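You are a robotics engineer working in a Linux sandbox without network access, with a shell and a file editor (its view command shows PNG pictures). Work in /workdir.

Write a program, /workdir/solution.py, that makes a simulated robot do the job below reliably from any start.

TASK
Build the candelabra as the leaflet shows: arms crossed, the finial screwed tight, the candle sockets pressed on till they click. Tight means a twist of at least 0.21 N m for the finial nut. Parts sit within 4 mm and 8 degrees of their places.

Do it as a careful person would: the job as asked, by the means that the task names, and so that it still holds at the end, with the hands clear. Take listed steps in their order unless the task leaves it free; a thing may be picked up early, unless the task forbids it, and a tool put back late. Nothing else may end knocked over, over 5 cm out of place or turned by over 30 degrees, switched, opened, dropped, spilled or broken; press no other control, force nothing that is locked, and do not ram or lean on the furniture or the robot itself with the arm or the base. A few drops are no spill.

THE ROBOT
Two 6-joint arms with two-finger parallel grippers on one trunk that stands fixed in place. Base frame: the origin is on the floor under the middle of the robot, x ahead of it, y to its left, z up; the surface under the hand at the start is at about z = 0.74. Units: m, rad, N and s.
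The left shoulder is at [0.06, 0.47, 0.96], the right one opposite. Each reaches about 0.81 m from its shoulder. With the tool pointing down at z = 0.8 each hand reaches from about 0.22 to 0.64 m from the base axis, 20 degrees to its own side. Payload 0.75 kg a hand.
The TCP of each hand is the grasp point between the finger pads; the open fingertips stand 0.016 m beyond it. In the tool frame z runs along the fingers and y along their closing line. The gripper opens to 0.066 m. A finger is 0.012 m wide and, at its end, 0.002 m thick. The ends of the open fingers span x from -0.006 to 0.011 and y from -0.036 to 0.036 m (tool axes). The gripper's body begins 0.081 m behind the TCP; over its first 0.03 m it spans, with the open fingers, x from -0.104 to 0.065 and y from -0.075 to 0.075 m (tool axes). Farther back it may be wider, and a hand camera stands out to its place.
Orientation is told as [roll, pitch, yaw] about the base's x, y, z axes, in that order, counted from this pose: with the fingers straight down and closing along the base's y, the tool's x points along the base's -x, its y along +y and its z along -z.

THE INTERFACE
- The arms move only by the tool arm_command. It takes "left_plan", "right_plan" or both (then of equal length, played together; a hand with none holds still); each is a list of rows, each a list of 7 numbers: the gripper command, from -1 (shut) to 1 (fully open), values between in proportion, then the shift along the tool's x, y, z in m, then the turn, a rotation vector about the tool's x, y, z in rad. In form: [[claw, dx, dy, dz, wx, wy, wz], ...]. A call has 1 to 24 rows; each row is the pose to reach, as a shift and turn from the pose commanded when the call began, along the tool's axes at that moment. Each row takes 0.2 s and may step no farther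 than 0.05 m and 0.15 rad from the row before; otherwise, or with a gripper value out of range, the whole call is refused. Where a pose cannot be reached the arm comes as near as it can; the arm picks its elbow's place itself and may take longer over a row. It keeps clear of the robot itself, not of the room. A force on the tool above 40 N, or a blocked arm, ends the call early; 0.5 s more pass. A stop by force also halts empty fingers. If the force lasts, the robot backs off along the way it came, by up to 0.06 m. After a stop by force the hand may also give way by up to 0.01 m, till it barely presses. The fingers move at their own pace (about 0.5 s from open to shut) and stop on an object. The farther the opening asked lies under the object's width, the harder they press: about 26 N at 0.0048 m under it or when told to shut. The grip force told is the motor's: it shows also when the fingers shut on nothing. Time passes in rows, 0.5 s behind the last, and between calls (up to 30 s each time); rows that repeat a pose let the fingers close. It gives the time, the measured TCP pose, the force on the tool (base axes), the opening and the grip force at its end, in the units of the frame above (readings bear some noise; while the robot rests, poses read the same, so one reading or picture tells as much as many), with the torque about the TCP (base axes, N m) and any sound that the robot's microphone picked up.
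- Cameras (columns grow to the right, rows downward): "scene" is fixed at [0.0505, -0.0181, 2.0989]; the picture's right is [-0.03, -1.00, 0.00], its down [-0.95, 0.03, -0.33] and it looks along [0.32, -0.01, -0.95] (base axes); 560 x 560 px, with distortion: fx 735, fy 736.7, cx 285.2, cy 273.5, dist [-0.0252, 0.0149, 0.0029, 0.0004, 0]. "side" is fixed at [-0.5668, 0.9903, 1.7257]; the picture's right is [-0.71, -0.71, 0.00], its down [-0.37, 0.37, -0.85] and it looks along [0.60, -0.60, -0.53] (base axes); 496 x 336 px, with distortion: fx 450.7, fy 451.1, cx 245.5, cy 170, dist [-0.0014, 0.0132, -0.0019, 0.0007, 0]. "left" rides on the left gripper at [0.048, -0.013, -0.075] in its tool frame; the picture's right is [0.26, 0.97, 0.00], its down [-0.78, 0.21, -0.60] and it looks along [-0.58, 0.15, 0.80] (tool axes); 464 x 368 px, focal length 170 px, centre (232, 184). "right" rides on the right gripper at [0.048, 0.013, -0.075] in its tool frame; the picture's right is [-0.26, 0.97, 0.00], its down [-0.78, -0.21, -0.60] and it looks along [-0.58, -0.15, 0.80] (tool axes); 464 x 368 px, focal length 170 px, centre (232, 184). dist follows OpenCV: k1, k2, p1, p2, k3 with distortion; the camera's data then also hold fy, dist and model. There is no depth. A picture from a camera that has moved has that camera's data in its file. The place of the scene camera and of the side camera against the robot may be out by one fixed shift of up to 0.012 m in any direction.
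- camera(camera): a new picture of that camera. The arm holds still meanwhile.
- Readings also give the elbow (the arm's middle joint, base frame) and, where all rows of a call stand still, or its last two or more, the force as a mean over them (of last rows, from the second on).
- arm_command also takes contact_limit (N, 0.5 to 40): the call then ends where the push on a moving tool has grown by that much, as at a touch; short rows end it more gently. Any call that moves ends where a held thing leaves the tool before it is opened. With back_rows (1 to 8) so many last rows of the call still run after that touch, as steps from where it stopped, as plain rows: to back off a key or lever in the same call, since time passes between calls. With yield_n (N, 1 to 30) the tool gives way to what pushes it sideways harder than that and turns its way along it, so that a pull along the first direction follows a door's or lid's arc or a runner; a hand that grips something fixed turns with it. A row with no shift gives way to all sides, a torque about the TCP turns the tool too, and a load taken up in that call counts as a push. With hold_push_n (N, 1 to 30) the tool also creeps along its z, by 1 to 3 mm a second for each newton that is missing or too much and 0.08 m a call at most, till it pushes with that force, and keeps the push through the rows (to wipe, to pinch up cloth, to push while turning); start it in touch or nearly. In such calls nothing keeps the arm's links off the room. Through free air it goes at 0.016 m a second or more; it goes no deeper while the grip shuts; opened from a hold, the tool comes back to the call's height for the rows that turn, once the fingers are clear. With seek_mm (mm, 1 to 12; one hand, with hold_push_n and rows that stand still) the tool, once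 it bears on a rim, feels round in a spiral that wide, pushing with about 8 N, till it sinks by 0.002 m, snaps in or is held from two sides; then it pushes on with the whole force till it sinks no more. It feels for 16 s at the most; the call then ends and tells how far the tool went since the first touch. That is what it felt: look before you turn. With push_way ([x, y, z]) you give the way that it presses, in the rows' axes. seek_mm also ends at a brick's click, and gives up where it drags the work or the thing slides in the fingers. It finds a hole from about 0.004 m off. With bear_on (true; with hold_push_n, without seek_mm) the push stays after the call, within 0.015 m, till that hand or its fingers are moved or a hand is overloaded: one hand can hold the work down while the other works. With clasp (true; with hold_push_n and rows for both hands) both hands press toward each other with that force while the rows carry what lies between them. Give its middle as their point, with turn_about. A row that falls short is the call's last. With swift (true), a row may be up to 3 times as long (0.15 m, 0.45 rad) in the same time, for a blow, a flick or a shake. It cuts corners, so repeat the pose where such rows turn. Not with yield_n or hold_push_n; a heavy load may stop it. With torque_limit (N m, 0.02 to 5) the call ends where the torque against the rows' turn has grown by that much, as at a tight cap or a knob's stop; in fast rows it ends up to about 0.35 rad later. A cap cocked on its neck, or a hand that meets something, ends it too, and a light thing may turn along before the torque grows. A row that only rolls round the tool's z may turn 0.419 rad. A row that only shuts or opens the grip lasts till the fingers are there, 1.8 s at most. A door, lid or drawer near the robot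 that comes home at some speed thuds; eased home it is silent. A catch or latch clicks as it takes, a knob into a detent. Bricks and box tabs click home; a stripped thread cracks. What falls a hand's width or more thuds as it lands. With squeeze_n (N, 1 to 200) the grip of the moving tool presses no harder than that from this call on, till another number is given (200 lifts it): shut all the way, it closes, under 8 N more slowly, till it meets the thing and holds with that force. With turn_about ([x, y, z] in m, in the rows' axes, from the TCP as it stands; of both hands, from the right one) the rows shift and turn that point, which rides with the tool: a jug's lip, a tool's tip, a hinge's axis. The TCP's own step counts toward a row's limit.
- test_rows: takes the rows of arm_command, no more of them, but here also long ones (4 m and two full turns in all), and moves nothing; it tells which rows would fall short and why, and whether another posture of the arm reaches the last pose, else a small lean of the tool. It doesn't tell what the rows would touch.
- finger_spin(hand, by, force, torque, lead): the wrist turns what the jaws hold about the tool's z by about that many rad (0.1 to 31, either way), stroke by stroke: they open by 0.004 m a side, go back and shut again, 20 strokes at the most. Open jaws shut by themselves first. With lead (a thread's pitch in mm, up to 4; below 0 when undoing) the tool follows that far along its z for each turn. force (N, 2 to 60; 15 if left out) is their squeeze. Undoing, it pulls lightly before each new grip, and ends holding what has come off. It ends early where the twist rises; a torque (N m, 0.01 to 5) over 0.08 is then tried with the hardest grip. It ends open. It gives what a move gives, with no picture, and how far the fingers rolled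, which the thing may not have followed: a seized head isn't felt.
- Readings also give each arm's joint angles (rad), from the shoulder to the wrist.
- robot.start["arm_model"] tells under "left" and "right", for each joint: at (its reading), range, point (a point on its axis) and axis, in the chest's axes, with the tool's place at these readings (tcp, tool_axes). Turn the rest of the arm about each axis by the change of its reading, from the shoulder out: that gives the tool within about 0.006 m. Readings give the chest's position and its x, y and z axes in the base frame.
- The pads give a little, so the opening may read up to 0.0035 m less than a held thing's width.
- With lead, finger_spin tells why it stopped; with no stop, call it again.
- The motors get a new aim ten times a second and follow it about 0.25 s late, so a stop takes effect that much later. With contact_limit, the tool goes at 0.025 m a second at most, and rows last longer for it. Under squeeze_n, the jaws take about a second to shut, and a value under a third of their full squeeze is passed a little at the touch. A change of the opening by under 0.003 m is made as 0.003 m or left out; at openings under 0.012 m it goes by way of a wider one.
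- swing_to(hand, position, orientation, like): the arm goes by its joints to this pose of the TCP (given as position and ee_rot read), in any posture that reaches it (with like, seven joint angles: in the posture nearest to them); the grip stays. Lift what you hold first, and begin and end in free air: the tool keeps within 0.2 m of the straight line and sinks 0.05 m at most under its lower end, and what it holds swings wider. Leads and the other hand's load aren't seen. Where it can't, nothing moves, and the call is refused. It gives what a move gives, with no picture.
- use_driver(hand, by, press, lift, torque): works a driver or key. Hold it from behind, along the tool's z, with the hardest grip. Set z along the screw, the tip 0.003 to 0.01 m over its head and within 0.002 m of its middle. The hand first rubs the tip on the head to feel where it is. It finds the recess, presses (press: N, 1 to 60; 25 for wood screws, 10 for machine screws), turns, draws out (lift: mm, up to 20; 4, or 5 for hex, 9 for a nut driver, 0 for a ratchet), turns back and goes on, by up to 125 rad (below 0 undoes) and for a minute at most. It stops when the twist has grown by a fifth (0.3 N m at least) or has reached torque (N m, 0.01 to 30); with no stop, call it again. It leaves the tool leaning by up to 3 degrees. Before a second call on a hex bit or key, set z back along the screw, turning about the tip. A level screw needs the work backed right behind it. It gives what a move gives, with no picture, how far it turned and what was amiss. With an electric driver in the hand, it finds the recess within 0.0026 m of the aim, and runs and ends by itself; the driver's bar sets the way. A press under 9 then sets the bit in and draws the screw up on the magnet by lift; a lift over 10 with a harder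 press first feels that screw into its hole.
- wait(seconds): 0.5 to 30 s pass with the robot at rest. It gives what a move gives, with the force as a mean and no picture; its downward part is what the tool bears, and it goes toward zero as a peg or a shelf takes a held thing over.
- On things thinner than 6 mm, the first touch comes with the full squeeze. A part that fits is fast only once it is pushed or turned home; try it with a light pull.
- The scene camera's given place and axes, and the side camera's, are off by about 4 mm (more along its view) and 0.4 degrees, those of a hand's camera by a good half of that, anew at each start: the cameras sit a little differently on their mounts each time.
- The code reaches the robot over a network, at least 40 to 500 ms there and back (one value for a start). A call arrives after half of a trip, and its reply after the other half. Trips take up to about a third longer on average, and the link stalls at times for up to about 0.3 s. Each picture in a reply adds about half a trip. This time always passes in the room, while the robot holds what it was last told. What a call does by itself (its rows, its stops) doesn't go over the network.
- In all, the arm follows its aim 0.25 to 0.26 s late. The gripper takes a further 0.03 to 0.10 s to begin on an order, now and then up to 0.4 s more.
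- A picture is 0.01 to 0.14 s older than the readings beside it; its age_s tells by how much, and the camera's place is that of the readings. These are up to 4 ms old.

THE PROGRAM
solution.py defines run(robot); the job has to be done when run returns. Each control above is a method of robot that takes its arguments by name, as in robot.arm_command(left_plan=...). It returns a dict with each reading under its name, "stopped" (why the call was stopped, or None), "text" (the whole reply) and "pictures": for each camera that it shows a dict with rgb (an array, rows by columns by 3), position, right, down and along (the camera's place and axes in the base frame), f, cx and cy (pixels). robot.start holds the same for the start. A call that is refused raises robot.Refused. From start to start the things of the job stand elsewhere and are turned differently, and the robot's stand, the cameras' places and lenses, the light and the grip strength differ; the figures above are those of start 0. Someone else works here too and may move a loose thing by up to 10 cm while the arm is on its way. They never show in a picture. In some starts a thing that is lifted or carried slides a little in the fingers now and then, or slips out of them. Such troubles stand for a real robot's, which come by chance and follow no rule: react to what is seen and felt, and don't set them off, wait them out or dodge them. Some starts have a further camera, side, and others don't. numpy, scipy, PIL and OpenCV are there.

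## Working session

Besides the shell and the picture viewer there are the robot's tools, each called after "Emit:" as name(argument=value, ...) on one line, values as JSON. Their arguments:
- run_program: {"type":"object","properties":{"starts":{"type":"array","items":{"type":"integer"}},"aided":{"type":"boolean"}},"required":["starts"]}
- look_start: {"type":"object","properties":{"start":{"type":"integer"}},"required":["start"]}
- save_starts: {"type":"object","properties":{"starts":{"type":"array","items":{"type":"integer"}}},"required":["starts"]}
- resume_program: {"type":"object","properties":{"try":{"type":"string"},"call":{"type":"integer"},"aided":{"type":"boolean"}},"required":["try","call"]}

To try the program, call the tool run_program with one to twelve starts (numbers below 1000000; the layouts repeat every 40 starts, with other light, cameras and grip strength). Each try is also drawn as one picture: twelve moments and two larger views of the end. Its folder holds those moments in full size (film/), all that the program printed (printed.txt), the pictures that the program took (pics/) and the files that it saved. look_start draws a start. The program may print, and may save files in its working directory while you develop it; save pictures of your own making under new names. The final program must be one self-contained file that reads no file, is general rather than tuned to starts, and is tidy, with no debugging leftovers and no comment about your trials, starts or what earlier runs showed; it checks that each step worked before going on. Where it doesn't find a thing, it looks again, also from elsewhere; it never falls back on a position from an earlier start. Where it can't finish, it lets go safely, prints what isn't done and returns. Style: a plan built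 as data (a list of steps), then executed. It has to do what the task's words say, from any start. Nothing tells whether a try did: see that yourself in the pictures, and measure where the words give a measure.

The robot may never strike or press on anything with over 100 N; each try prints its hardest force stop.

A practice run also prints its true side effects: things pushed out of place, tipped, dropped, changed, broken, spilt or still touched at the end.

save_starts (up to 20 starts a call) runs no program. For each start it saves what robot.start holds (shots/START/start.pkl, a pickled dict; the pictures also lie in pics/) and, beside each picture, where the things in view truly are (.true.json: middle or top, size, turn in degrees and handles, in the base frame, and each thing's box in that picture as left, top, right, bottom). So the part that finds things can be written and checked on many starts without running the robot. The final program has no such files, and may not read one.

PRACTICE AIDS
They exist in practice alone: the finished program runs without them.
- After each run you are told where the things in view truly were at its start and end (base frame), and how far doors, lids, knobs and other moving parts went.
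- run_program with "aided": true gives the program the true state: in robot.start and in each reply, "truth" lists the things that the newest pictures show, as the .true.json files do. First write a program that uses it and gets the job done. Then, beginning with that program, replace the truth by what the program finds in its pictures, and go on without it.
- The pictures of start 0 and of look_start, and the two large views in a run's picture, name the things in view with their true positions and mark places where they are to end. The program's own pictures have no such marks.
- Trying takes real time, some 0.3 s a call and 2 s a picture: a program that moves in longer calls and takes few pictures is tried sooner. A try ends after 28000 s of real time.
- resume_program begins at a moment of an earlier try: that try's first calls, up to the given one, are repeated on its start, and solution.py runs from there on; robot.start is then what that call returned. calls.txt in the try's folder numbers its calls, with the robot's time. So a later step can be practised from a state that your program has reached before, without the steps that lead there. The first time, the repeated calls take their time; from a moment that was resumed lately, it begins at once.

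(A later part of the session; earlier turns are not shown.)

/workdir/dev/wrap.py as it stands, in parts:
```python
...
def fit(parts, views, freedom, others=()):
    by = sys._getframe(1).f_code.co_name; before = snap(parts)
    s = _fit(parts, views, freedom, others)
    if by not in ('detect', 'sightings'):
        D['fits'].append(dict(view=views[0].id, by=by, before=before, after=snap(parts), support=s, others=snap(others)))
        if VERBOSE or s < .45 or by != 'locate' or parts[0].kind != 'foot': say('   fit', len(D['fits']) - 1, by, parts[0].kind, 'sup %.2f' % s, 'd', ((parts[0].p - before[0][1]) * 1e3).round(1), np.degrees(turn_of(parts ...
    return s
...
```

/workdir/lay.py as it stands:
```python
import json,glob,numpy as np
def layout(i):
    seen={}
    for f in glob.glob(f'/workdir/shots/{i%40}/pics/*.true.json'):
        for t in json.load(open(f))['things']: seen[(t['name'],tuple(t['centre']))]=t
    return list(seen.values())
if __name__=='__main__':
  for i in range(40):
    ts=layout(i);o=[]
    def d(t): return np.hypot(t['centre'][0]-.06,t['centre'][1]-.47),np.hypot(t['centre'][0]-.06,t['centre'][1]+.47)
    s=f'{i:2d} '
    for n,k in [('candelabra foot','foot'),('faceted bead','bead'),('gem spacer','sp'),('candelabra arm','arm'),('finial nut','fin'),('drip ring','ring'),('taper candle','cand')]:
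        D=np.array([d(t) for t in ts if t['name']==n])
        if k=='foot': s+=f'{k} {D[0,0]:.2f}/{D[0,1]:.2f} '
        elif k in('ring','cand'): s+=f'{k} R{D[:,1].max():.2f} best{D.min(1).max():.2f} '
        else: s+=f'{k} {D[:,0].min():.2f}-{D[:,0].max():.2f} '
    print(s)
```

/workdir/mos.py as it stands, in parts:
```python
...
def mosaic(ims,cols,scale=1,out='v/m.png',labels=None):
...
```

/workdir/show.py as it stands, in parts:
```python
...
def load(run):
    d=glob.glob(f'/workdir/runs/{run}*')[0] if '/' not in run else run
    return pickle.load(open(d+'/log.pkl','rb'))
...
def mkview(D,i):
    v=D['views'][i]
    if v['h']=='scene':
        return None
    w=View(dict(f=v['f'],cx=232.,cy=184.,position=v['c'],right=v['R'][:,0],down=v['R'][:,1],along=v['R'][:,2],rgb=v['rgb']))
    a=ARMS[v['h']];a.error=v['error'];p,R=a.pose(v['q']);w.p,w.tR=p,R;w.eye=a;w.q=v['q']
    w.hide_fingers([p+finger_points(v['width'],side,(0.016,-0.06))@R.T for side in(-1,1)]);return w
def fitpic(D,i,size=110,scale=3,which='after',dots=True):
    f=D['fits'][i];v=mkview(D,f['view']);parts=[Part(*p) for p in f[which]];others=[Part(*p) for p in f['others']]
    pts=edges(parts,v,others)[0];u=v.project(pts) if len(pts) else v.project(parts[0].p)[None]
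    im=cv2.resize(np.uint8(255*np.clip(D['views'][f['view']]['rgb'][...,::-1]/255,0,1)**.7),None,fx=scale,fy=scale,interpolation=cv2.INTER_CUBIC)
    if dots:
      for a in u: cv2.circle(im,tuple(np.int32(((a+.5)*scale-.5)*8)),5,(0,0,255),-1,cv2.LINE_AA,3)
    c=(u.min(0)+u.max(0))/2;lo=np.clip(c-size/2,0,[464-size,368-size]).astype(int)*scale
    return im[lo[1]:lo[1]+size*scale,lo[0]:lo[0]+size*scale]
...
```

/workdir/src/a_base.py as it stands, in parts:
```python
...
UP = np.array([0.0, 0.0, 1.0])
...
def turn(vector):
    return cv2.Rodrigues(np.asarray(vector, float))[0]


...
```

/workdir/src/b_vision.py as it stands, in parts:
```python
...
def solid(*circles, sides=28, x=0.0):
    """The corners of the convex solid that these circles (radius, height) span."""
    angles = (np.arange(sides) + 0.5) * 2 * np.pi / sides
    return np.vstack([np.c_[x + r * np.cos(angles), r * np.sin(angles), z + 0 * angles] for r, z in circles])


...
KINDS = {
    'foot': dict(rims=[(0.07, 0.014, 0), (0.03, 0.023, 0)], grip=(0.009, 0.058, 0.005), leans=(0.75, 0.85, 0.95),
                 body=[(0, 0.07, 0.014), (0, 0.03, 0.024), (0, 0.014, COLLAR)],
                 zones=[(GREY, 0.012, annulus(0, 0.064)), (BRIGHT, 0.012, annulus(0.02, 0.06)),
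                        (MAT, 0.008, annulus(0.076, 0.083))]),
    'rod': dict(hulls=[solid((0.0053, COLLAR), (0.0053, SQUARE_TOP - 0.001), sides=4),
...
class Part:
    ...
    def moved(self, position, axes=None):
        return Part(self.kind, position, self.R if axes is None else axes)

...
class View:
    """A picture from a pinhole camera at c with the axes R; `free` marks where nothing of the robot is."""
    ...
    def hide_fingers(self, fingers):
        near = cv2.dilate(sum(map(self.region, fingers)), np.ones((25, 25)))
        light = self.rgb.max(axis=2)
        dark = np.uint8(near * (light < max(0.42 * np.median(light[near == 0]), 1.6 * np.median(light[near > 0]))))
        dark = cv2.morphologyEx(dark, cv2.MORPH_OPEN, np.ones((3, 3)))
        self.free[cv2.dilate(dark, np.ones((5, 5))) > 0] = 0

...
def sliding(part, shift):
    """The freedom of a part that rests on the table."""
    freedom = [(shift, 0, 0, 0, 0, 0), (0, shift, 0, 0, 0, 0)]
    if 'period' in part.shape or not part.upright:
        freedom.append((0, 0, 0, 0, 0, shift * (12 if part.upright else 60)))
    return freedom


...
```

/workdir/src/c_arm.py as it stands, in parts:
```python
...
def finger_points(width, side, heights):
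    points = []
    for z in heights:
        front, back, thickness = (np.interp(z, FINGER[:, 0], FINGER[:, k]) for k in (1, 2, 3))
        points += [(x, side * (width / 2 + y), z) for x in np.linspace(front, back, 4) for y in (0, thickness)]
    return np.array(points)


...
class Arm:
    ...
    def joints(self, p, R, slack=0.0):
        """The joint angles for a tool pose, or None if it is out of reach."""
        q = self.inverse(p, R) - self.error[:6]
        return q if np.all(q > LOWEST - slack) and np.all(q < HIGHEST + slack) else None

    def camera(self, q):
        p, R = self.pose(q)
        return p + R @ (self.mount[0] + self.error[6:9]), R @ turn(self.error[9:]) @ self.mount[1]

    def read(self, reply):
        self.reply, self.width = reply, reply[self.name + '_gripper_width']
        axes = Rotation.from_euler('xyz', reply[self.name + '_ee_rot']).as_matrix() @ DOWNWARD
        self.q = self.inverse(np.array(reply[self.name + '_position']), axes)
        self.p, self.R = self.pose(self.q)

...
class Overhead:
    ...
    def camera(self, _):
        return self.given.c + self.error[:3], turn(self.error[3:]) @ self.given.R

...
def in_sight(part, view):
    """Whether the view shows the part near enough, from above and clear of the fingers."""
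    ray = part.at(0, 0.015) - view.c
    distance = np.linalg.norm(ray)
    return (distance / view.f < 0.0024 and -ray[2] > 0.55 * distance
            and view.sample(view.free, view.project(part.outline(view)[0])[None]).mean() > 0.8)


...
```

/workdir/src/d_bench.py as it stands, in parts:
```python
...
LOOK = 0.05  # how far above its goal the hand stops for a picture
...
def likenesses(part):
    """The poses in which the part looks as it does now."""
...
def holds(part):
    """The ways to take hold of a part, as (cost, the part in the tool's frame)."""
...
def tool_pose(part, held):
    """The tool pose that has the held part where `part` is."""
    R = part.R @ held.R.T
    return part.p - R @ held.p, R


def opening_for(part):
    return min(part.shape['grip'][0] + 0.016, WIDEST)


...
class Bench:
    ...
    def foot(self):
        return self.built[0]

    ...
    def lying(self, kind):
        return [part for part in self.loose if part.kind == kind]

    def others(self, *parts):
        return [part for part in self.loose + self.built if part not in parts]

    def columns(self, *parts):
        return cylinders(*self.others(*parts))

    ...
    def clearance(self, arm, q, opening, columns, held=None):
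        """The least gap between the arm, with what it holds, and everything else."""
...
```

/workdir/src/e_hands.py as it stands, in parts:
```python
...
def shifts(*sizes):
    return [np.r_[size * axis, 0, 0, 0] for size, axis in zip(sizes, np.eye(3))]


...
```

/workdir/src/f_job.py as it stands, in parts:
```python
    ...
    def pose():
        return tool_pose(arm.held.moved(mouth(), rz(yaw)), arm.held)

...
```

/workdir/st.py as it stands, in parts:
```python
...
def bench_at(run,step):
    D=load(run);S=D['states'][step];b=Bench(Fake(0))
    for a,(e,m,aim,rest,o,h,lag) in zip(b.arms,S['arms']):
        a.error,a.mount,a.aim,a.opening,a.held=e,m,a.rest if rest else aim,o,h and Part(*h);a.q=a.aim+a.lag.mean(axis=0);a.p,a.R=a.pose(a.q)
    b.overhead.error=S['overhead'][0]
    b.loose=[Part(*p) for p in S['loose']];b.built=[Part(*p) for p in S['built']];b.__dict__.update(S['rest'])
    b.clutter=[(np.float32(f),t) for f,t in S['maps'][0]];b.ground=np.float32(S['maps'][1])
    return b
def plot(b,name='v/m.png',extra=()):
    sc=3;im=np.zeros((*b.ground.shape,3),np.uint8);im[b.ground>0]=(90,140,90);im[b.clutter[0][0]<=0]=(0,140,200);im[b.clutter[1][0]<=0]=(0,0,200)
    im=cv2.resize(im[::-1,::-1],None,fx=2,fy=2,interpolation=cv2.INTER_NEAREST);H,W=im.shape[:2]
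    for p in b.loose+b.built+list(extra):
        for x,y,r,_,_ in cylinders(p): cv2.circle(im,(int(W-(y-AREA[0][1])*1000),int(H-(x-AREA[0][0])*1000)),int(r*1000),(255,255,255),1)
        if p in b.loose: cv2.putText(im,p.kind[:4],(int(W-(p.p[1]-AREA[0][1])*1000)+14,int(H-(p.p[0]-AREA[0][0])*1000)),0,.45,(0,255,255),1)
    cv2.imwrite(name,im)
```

```bash
cd /workdir && cat >> show.py <<'E'
    if sys.argv[2]=='multi':   # show.py - multi[size] run:fit ...
        pass
E
cat > mf.py <<'E'
# mf.py SIZE run:fit run:fit ...
exec(open('/workdir/show.py').read().split("if __name__")[0])
size=int(sys.argv[1]);sc=max(1,260//size);cache={};ims=[]
for a in sys.argv[2:]:
    r,i=a.split(':')
    if r not in cache: cache={r:load(r)}
    ims.append(fitpic(cache[r],int(i),size,sc))
mosaic(ims,min(len(ims),1600//(size*sc)),labels=[a[-9:] for a in sys.argv[2:]])
E
python mf.py 84 044_start3:80 044_start3:81 044_start3:83 044_start3:84 044_start3:85 044_start2:71 044_start2:75 044_start2:86 044_start2:87 044_start4:67 044_start4:71 044_start4:80
```

```text
(no output)
```

View /workdir/v/m.png

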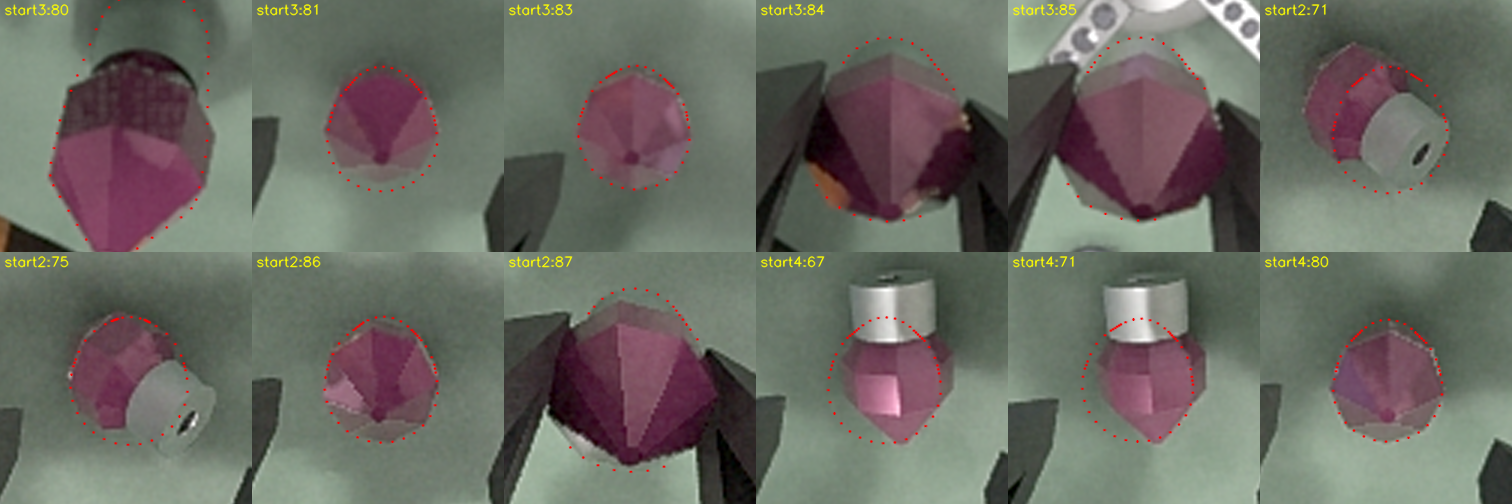

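```bash
cd /workdir && awk '/step 7/,/step 8/' runs/044_start1/printed_full.txt | cut -c1-170; python show.py 044_start1 calls 219 226 | cut -c1-150;  python show.py 044_start1 calls 246 262 | cut -c1-150; python - <<'E'
from lay import layout
import collections
print(collections.Counter((t['name'],t['centre'][2]) for n in range(40) for t in layout(n) if t['centre'][2]<.9 and t['name'] in ('finial nut','faceted bead','candelabra arm','drip ring','gem spacer')))
E
```

```text
[213 389s] == step 7 thread the second arm across the first real 160
[213 389s]   pick arm [0.6246 0.1693] left cost 1.00 lean 0.45 -> [0.3236 0.0099 0.8924]
[215 394s]    fit 53 confirm arm sup 0.86 d [2.2 0.4 0. ] [0.  0.  0.3]
[223 404s]    fit 54 gauge arm sup 0.80 d [ 1.1 -1.   0.3] [-1.  -1.   0.7]
[223 404s]   held [ 4.3  0.1 20.6] w 0.0285 gf 23.9
[224 407s]   ! arm_command ['stopped in row 3 (left hand): the held thing left the tool; the commanded pose is now the measured one']
[224 407s] Could not thread the second arm across the first: the left arm stopped: stopped in row 3 (left hand): the held thing left the tool; the commanded pose is now t
[231 420s]    fit 55 find_foot foot sup 0.83 d [-0.2  0.5  0. ] [0. 0. 0.]
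[231 420s]   scan [('foot', 324, 10, 0.78), ('rack', 519, -155, 0.66), ('arm', 617, 165, 0.86), ('fini', 644, 463, 0.68, 'lying'), ('ring', 551, 12, 0.69), ('ring', 374, 
[231 420s] == step 7 thread the second arm across the first real 175
[231 420s]   pick arm [0.6168 0.1654] left cost 0.97 lean 0.45 -> [0.3236 0.0099 0.8924]
[234 434s]    fit 56 confirm arm sup 0.83 d [ 1.7 -0.4  0. ] [ 0.   0.  -0.6]
[245 448s]    fit 57 gauge arm sup 0.80 d [ 2.1 -2.7  1.1] [-0.5 -0.4  0.7]
[245 448s]   held [ 4.7 -0.2 19.6] w 0.0281 gf 24.3
[247 452s]    fit 58 gauge arm sup 0.83 d [ 0.2  0.1 -0.4] [ 0.  -0.2 -0.2]
[253 465s]    sink from [0.3237 0.0103 0.912 ] to [0.323  0.0122 0.8979] want 0.8989 F [-1.1, 1.0, 0.0]
[254 467s]    sink from [0.323  0.0122 0.8979] to [0.3239 0.0108 0.8889] want 0.8834 F [0.7, -1.0, 6.0]
[260 479s] Could not thread the second arm across the first: the arm does not go on the square.
[265 490s]    fit 62 gauge arm sup 0.82 d [ 1.1  0.2 -2.1] [ 0.1 -0.4  1.5]
[276 503s]    fit 63 confirm arm sup 0.86 d [-1.7 -0.1  0. ] [0.  0.  2.4]
[280 514s]    fit 64 find_foot foot sup 0.66 d [-2.4 -0.7  0. ] [0. 0. 0.]
[280 514s]   scan [('foot', 324, 11, 0.78), ('rack', 519, -155, 0.66), ('arm', 375, 205, 0.82), ('fini', 644, 463, 0.67, 'lying'), ('ring', 551, 12, 0.69), ('ring', 374, 
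[280 514s] == step 7 thread the second arm across the first real 223
[280 514s]   pick arm [0.3748 0.2049] left cost 0.48 lean 0.00 -> [0.3237 0.0111 0.8929]
[282 524s]    fit 65 confirm arm sup 0.83 d [0.2 0.1 0. ] [0. 0. 0.]
[292 537s]    fit 66 gauge arm sup 0.85 d [ 0.9  0.3 -0.5] [-0.5 -0.5 -0.4]
[292 537s]   held [-0.8  0.8 18.2] w 0.0285 gf 23.6
[294 541s]    fit 67 gauge arm sup 0.85 d [ 0.2 -0.2 -0.3] [ 0.   0.  -0.1]
[299 551s]    sink from [0.3213 0.0107 0.9092] to [0.3205 0.0127 0.8977] want 0.8994 F [-1.3, 1.0, 0.4]
[300 553s]    sink from [0.3205 0.0127 0.8977] to [0.3213 0.0119 0.8874] want 0.8839 F [1.0, -3.2, 2.4]
[305 559s]    fit 74 inspect arm sup 0.79 d [0. 0. 0.] [0. 0. 0.]
[305 559s]    fit 75 inspect arm sup 0.51 d [0. 0. 0.] [ 0.   0.  -4.4]
[305 559s]    fit 76 inspect arm sup 0.53 d [ 0.2 -0.2 -0.4] [0. 0. 0.]
[305 559s] == step 8 start the finial on its thread real 242
219 l settle [0.6251 0.1725 0.7607] hd -45.4 lag [ 5 27  4  0 -9  0] F [6.7, -3.5, 0.7] M [0.0, 0.07, 0.01] w 0.0445 0.0
220 l settle [0.6237 0.1726 0.7606] hd -45.9 lag [ 4  3 18  1 -4 -1] F [-5.8, 3.4, 4.0] M [0.01, 0.0, 0.04] w 0.0445 0.1
221 l grip [0.6233 0.1714 0.7607] hd -46.2 lag [ 2  4 16  1 -2  2] F [-3.3, 2.4, 3.5] M [-0.01, 0.14, -0.02] w 0.0285 23.6
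222 l follow [0.6225 0.172  0.8052] hd -45.7 lag [ 1 38 20  1 -5  3] F [2.5, -1.6, -4.4] M [-0.07, -0.08, 0.03] w 0.0285 23.9
224 l follow [0.6115 0.1355 0.897 ] hd -42.9 lag [0 0 0 0 0 0] F [-1.9, 1.8, -0.5] M [0.0, -0.03, -0.04] w 0.0 18.4
226 l grip [0.6114 0.1352 0.8971] hd -42.9 lag [-1  0 -1  0  0 -1] F [-0.1, 0.3, 1.1] M [-0.06, -0.01, -0.02] w 0.0109 0.1
246 l follow [0.3177 0.0101 0.9611] hd 9.0 lag [  2  29  16 -10 -13   4] F [1.9, -4.9, -0.8] M [-0.07, 0.01, -0.03] w 0.0285 23.9
248 l follow [0.3214 0.0122 0.9385] hd 9.8 lag [ 2 29  6 -7  3  4] F [1.7, -4.6, -0.9] M [-0.01, 0.05, 0.05] w 0.0285 23.8
249 l poise [0.3198 0.0108 0.9317] hd 9.7 lag [ 1 10 15  0 -3 -6] F [-1.8, 3.8, -1.4] M [-0.06, 0.04, -0.04] w 0.0285 23.7
250 l poise [0.3185 0.0084 0.9326] hd 9.5 lag [-2 14  4 -4  6 -1] F [-1.2, 3.4, -1.2] M [0.01, 0.01, 0.01] w 0.0285 24.2
251 l poise [0.3198 0.0109 0.9325] hd 9.6 lag [ 0 14  5 -3  3  2] F [-0.5, 2.4, -0.6] M [-0.06, -0.03, -0.01] w 0.0285 23.6
252 l poise [0.3196 0.0098 0.9322] hd 9.6 lag [ 0 15  4 -4  1  1] F [0.0, -1.7, 0.5] M [0.09, 0.07, 0.05] w 0.0285 24.2
253 l sink [0.3192 0.0112 0.9181] hd 9.7 lag [ 1  4  6 -7  1  0] F [-1.1, 1.0, 0.0] M [-0.01, 0.0, 0.0] w 0.0285 23.6
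254 l sink [0.3199 0.0097 0.9091] hd 9.7 lag [-1 -4  4  2 -8 -8] F [0.7, -1.0, 6.0] M [-0.1, -0.06, -0.03] w 0.0285 23.5
255 l thread [0.3199 0.0094 0.9091] hd 13.3 lag [ -3  -4   6   7 -10   6] F [-0.9, 0.5, 5.1] M [-0.21, -0.07, -0.09] w 0.0285 23.8
256 l thread [0.3199 0.0095 0.9087] hd 6.4 lag [ -2   8 -14   4  13 -25] F [-1.5, -0.9, 10.5] M [-0.06, -0.01, 0.23] w 0.0285 23.9
257 l thread [0.3198 0.0088 0.9086] hd 17.4 lag [-4  0  1 11 -8 15] F [0.7, 1.5, 6.4] M [-0.27, -0.05, -0.22] w 0.0285 24.2
258 l thread [0.3199 0.01   0.9082] hd 2.7 lag [ -1  10 -16   3  12 -40] F [-0.8, -2.1, 10.1] M [-0.02, -0.09, 0.44] w 0.0285 23.9
259 l thread [0.3188 0.0086 0.9086] hd 22.1 lag [ -4  -2   5  10 -17  31] F [2.6, -2.3, 3.1] M [-0.25, -0.07, -0.36] w 0.0285 24.3
260 l thread [0.3194 0.0107 0.9068] hd -3.5 lag [  2  10 -11   5   0 -34] F [2.5, -5.6, 8.7] M [-0.08, -0.02, 0.32] w 0.0289 23.5
262 l follow [0.3177 0.008  0.9492] hd -4.1 lag [ 0 37 14 -3 -5  2] F [0.3, -0.6, -2.7] M [-0.07, -0.01, -0.03] w 0.0289 24.3
Counter({('drip ring', 0.747): 160, ('faceted bead', 0.754): 120, ('candelabra arm', 0.763): 80, ('gem spacer', 0.746): 40, ('finial nut', 0.755): 40})
```

```bash
cd /workdir && cat > t1.py <<'E'
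exec(open('st.py').read())
b=bench_at('044_start1',20);plot(b,'v/a.png');b4=bench_at('044_start4',20);plot(b4,'v/b.png')
mosaic([cv2.imread('v/a.png'),cv2.imread('v/b.png')],1)
im=cv2.imread('v/m.png');cv2.imwrite('v/m.png',cv2.resize(im,None,fx=.6,fy=.6,interpolation=cv2.INTER_AREA))
for b in b,b4:
  r=b.lying('socket')[0];print(r.p,b.foot.p)
  for a in b.arms:
    for c,h in holds(r):
      picks=[tool_pose(l,h) for l in likenesses(r)]
      qs=[(a.joints(p,R),a.joints(p+LOOK*UP,R)) for p,R in picks]
      ok=[q for q,u in qs if q is not None and u is not None]
      if ok: print(a.name,'%.2f'%np.arccos(-picks[0][1][2,2]),len(ok),np.max([b.clearance(a,q,opening_for(r),b.columns(r)) for q in ok]).round(3),end=' | ')
  print()
E
python t1.py; grep "pick\|step\|Could" runs/044_start4/printed_full.txt | awk '/step 20/,0' | cut -c1-130 | head -20
```

```text
[ 0.6094 -0.1974  0.74  ] [0.3205 0.0105 0.7398]
right 0.15 11 0.003 | right 0.30 14 -0.001 | right 0.45 15 -0.0 | right 0.60 15 0.0 | right 0.70 11 -0.004 | right 0.78 10 -0.002 | right 0.85 11 0.002 | 
[ 0.382  -0.1061  0.74  ] [ 0.2897 -0.032   0.7417]
left 0.45 8 -0.018 | left 0.60 10 -0.021 | left 0.70 11 -0.018 | left 0.78 8 -0.021 | left 0.85 8 -0.019 | right 0.00 34 -0.018 | right 0.15 34 -0.019 | right 0.30 34 -0.018 | right 0.45 30 -0.018 | right 0.60 26 -0.018 | right 0.70 23 -0.013 | right 0.78 22 -0.01 | right 0.85 22 -0.005 | 
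[878 1630s] == step 20 put on socket 4 real 658
[878 1630s] Could not put on socket 4: there is no way to move the socket.
[885 1648s] == step 20 put on socket 4 real 669
[885 1648s]   pick socket [ 0.335  -0.3334] right cost 0.65 lean 0.00 -> [ 0.2438 -0.1153  0.8852]
[903 1682s] == step 21 press socket 4 until it clicks real 683
[915 1707s] == step 22 put in candle 1 real 693
[915 1707s]   pick candle [ 0.4335 -0.2507] right cost 0.30 lean 0.30 -> [0.3348 0.0486 0.9015]
[923 1722s] Could not put in candle 1: the right arm does not reach the place.
[937 1748s] == step 22 put in candle 1 real 708
[937 1748s]   pick candle [ 0.4386 -0.1992] right cost 0.29 lean 0.30 -> [0.3348 0.0486 0.9015]
[945 1764s] Could not put in candle 1: the right arm does not reach the place.
[964 1796s] == step 22 put in candle 1 real 725
[964 1796s]   pick candle [ 0.4426 -0.1474] right cost 0.29 lean 0.30 -> [0.3348 0.0486 0.9015]
[973 1813s] Could not put in candle 1: the right arm does not reach the place.
[986 1839s] == step 22 put in candle 1 real 740
[986 1839s]   pick candle [ 0.4469 -0.0957] right cost 0.61 lean 0.60 -> [0.3348 0.0486 0.9015]
[1008 1876s] == step 23 put in candle 2 real 754
[1008 1876s] Could not put in candle 2: no candle is to be seen.
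[1015 1891s] == step 23 put in candle 2 real 760
[1015 1891s] Could not put in candle 2: no candle is to be seen.
```

View /workdir/v/m.png

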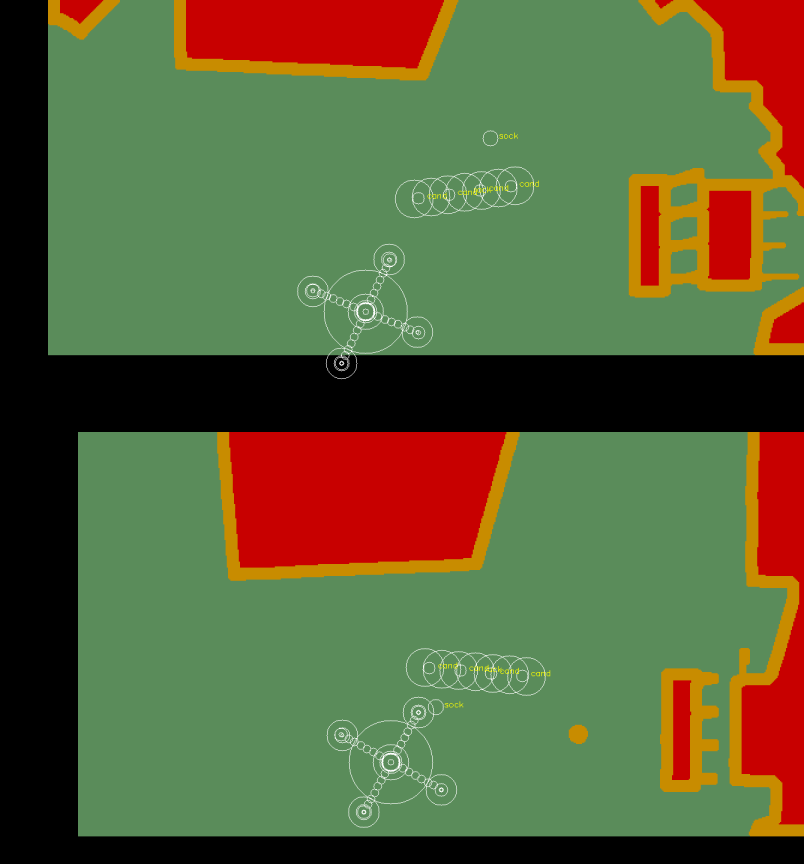

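```bash
cd /workdir && cat > mv.py <<'E'
# mv.py run...: things that changed place on the table between pictures although no hand had taken them
import pickle,sys,glob,numpy as np,re
for run in sys.argv[1:]:
  for d in sorted(glob.glob(f'/workdir/runs/{run}*')):
    D=pickle.load(open(d+'/log.pkl','rb'));L=open(d+'/printed_full.txt').read().split('\n')
    picks=[(int(l[1:].split()[0]),np.array(re.findall(r'\[\s*(-?[\d.]+)\s+(-?[\d.]+)\s*\]',l)[0],float)) for l in L if '  pick ' in l]
    steps={S['n']:k for k,S in D['states'].items()}
    known=[];out=[]
    for v in D['views']:
        for t in v['truth'] or []:
            c=np.array(t['centre']);same=[k for k in known if k['name']==t['name']]
            m=[k for k in same if np.linalg.norm(k['c']-c)<.008]
            if m: m[0].update(c=c,n=v['n'],yaw=t.get('turn',t.get('yaw')));continue
            for k in same:
                if np.linalg.norm(k['c']-c)<.12 and abs(k['c'][2]-c[2])<.003 and c[2]<.83 and not any(np.linalg.norm(np.array(u['centre'])-k['c'])<.008 for u in v['truth']) \
                   and not any(n<v['n']-4 and np.linalg.norm(p-k['c'][:2])<.03 for n,p in picks) and len(same)>={'drip ring':4,'taper candle':4,'faceted bead':3,'candelabra arm':2}.get(t['name'],1):
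                    out.append((t['name'],k['c'].round(3).tolist(),k['yaw'],'->',c.round(3).tolist(),t.get('turn',t.get('yaw')),'calls',k['n'],v['n'],'step',max([s for n,s in steps.items() if n<=v['n']],default=0),v['by']))
            known.append(dict(name=t['name'],c=c,n=v['n'],yaw=t.get('turn',t.get('yaw'))))
    print(d.split('/')[-1]);[print('   ',*o) for o in out]
E
python - <<'E'
import pickle
D=pickle.load(open('/workdir/runs/044_start2/log.pkl','rb'));print(D['views'][3]['truth'][0])
E
python mv.py 044
```

```text
{'name': 'candelabra foot', 'centre': [0.467, 0.036, 0.824], 'size': [0.14, 0.14, 0.169], 'yaw': 14.0, 'tilt': 0, 'foot_top_z': [0.74, 0.909]}
044_start1
    candelabra foot [0.41, 0.08, 0.824] 0.0 -> [0.324, 0.013, 0.824] -17.0 calls 75 95 step 2 slide_foot
044_start2
    finial nut [0.367, 0.462, 0.755] -134.0 -> [0.383, 0.405, 0.754] -44.0 calls 249 252 step 8 pick_up
    finial nut [0.383, 0.405, 0.754] -44.0 -> [0.393, 0.367, 0.755] 55.0 calls 252 258 step 8 scan
044_start3
044_start4
    candelabra foot [0.283, -0.046, 0.824] 148.0 -> [0.293, -0.028, 0.824] 154.0 calls 75 96 step 2 slide_foot
    gem spacer [0.414, 0.12, 0.746] 135.0 -> [0.34, 0.117, 0.746] 150.0 calls 121 123 step 3 pick_up
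```

```bash
cd /workdir && cat > t1.py <<'E'
exec(open('st.py').read())
D=load('043');ims=[]
KINDS['socket']['hulls']=[solid((0.011,0),(0.011,0.013)),solid((0.0135,0.016),(0.0135,0.035))]
ids=[i for i,f in enumerate(D['fits']) if f['by']=='confirm' and f['after'][0][0]=='socket' and f['support']>.5]
for i in ids[:3]:
    ims+=[fitpic(D,i,64,4,dots=False),fitpic(D,i,64,4)]
# far oblique ones
f=D['fits'][0];v=mkview(D,f['view']);s=Part('socket',[.3535,-.2158,.74]);fit([s],[v],sliding(s,.005))
D['fits'].append(dict(view=f['view'],after=[('socket',s.p,s.R)],others=[]));ims+=[fitpic(D,-1,86,3,dots=False)[:256,:256],fitpic(D,-1,86,3)[:256,:256]]
ids=[i for i,f in enumerate(D['fits']) if f['by']=='gauge' and f['after'][0][0]=='candle']
ims+=[fitpic(D,i,128,2) for i in ids[:8:2]]
mosaic(ims,6)
E
python t1.py
```

```text
Traceback (most recent call last):
  File "/workdir/t1.py", line 10, in <module>
    ids=[i for i,f in enumerate(D['fits']) if f['by']=='gauge' and f['after'][0][0]=='candle']
                                              ~^^^^^^
KeyError: 'by'
```

View /workdir/v/m.png

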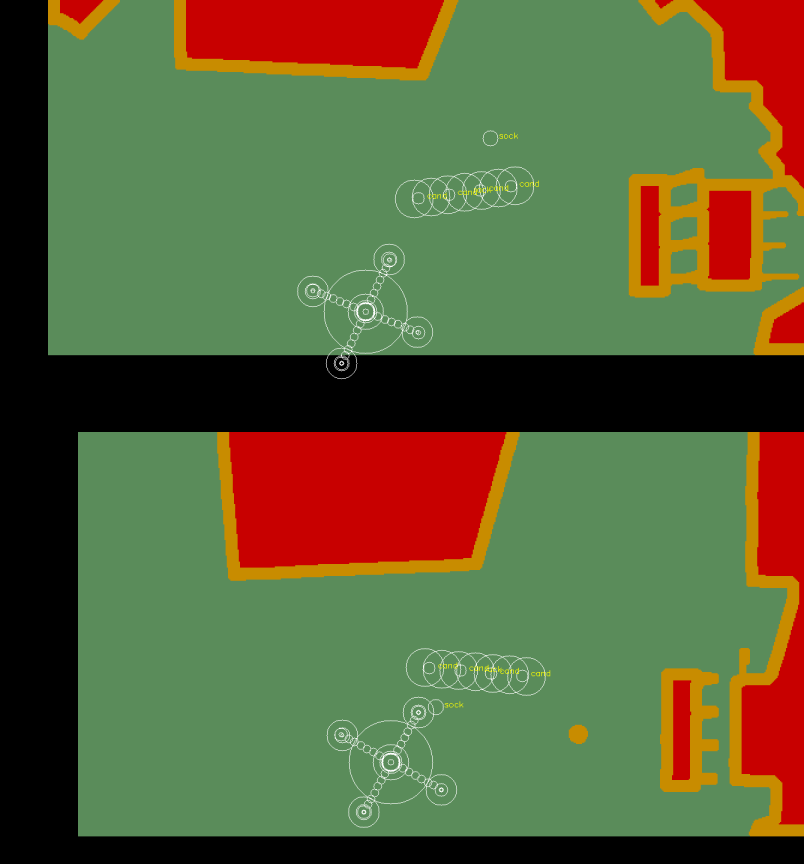

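```bash
cd /workdir && sed -i "s/D\['fits'\].append(dict(view/D['fits'].append(dict(by='',view/" t1.py && python t1.py
```

```text
(no output)
```

View /workdir/v/m.png

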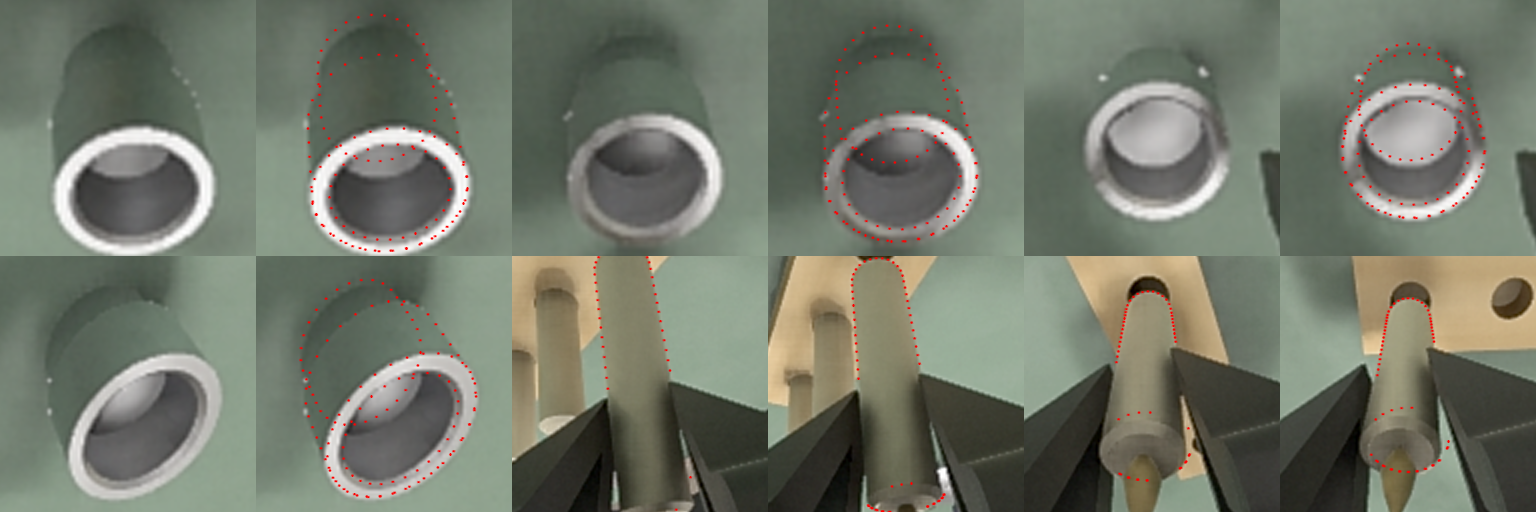

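```bash
cd /workdir && cat >> st.py <<'E'
def views_of(D,b,ids):
    out=[]
    for i in ids:
        v=D['views'][i]
        if v['h']=='scene':
            w=View(dict(v['pic'],rgb=v['rgb']));e=b.overhead.error;w.c,w.R=w.c+e[:3],turn(e[3:])@w.R
        else:
            a=b.arms[v['h']=='right'];w=View(dict(v['pic'],rgb=v['rgb']));w.c,w.R=a.camera(v['q']);p,R=a.pose(v['q'])
            w.hide_fingers([p+finger_points(v['width'],side,(0.016,-0.06))@R.T for side in(-1,1)])
        w.id=i;out.append(w)
    return out
E
cat > t1.py <<'E'
exec(open('st.py').read())
for run in ('044_start1','044_start3','044_start4'):
    D=load(run);b=bench_at(run,1);V=views_of(D,b,range(1,21))
    for kind,rims in (('socket',None),('ring',None),('spacer',None),('candle',[(0.0095,.087,0)]),('pink bead',None)):
        out=[];old=dict(KINDS[kind])
        if rims: KINDS[kind]['rims']=rims;KINDS[kind]['hulls']=[]
        for p in b.lying(kind):
            vs=[v for v in V if in_sight(p,v)];t=p.moved(p.p)
            if len(vs)<4: continue
            s=fit([t],vs,shifts(.002,.002,.003),b.others(p));s=fit([t],vs,shifts(.002,.002,.003),b.others(p))
            out.append('%d:%.1f(%.2f)'%(len(vs),(t.p-p.p)[2]*1e3,s))
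        KINDS[kind].update(old)
        print(run,kind,*out)
D=load('043');b=bench_at('043',25)
for kind,key in(('socket',0),('socket',1),('candle',0)):
  old=dict(KINDS[kind]);res=[]
  for r in np.arange(.0085,.0146,.0005):
    KINDS[kind]['rims']=[(r,.033 if kind=='socket' else .087,0)];KINDS[kind]['hulls']=[];S=[]
    for f in D['fits']:
        if f['by']=='confirm' and f['after'][0][0]==kind and f['support']>.5:
            v=mkview(D,f['view']);t=Part(*f['after'][0]);S.append(fit([t],[v],shifts(.0015,.0015)))
    res.append('%.1f:%.2f'%(r*1e3,np.mean(S)))
  KINDS[kind].update(old)
  if key==0: print(kind,*res)
E
python t1.py
```

```text
044_start1 socket 7:-4.1(0.59) 6:-2.9(0.58) 5:-1.0(0.64)
044_start1 ring 6:1.3(0.72) 9:1.4(0.73)
044_start1 spacer 6:0.3(0.99)
044_start1 candle 6:2.4(0.80) 6:2.8(0.79) 6:2.9(0.85) 6:2.2(0.72)
044_start1 pink bead 4:-0.1(0.90)
044_start3 socket 6:-1.2(0.61) 7:0.9(0.82)
044_start3 ring 5:0.6(0.80) 5:1.4(0.79) 7:1.1(0.77)
044_start3 spacer
044_start3 candle 8:2.0(0.85) 6:1.8(0.84) 9:2.3(0.82) 10:2.1(0.81)
044_start3 pink bead 5:-0.5(0.92)
044_start4 socket 6:1.3(0.72) 8:-0.3(0.77) 4:-1.0(0.60) 7:-2.4(0.60)
044_start4 ring 5:1.9(0.77) 7:1.3(0.75) 4:1.1(0.86)
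044_start4 spacer 8:1.3(0.97)
044_start4 candle 7:3.6(0.84) 8:3.6(0.74) 9:3.7(0.75) 8:3.8(0.70)
044_start4 pink bead
socket 8.5:0.42 9.0:0.52 9.5:0.49 10.0:0.60 10.5:0.73 11.0:0.84 11.5:0.88 12.0:0.80 12.5:0.72 13.0:0.77 13.5:0.83 14.0:1.00 14.5:0.92
candle 8.5:0.69 9.0:0.64 9.5:0.67 10.0:0.77 10.5:0.72 11.0:0.48 11.5:0.42 12.0:0.39 12.5:0.34 13.0:0.33 13.5:0.24 14.0:0.18 14.5:0.18
```

```bash
cd /workdir && cat > t1.py <<'E'
exec(open('st.py').read())
sets=[]
for run in ('044_start1','044_start3','044_start4'):
    D=load(run);b=bench_at(run,1);V=views_of(D,b,range(1,21))
    for p in b.lying('socket'):
        vs=[v for v in V if in_sight(p,v)]
        if len(vs)>=4: sets.append((p,vs))
    for f in D['fits']:
        if f['by']=='confirm' and f['after'][0][0]=='socket' and f['support']>.5: sets.append((Part(*f['after'][0]),[mkview(D,f['view'])]))
print(len(sets))
for h in (.032,.033,.034,.035):
  res=[]
  for ro,ri in itertools.product((.0135,.014),(.0105,.011,.0115)):
    KINDS['socket']['rims']=[(ro,h,0),(ri,h,0)]
    S=np.array([fit([p.moved(p.p)],vs,shifts(.002,.002)) for p,vs in sets]);m=np.array([len(vs)>1 for p,vs in sets])
    res.append('%.1f/%.1f:%.2f,%.2f'%(ro*1e3,ri*1e3,S[m].mean(),S[~m].mean()))
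  print(h,*res)
E
python t1.py
```

```text
24
0.032 13.5/10.5:0.60,0.64 13.5/11.0:0.63,0.68 13.5/11.5:0.65,0.67 14.0/10.5:0.66,0.74 14.0/11.0:0.64,0.86 14.0/11.5:0.67,0.88
0.033 13.5/10.5:0.62,0.66 13.5/11.0:0.63,0.71 13.5/11.5:0.65,0.70 14.0/10.5:0.72,0.79 14.0/11.0:0.70,0.87 14.0/11.5:0.68,0.91
0.034 13.5/10.5:0.63,0.71 13.5/11.0:0.64,0.75 13.5/11.5:0.64,0.77 14.0/10.5:0.80,0.83 14.0/11.0:0.77,0.89 14.0/11.5:0.71,0.92
0.035 13.5/10.5:0.66,0.75 13.5/11.0:0.64,0.82 13.5/11.5:0.65,0.85 14.0/10.5:0.84,0.87 14.0/11.0:0.80,0.92 14.0/11.5:0.73,0.91
```

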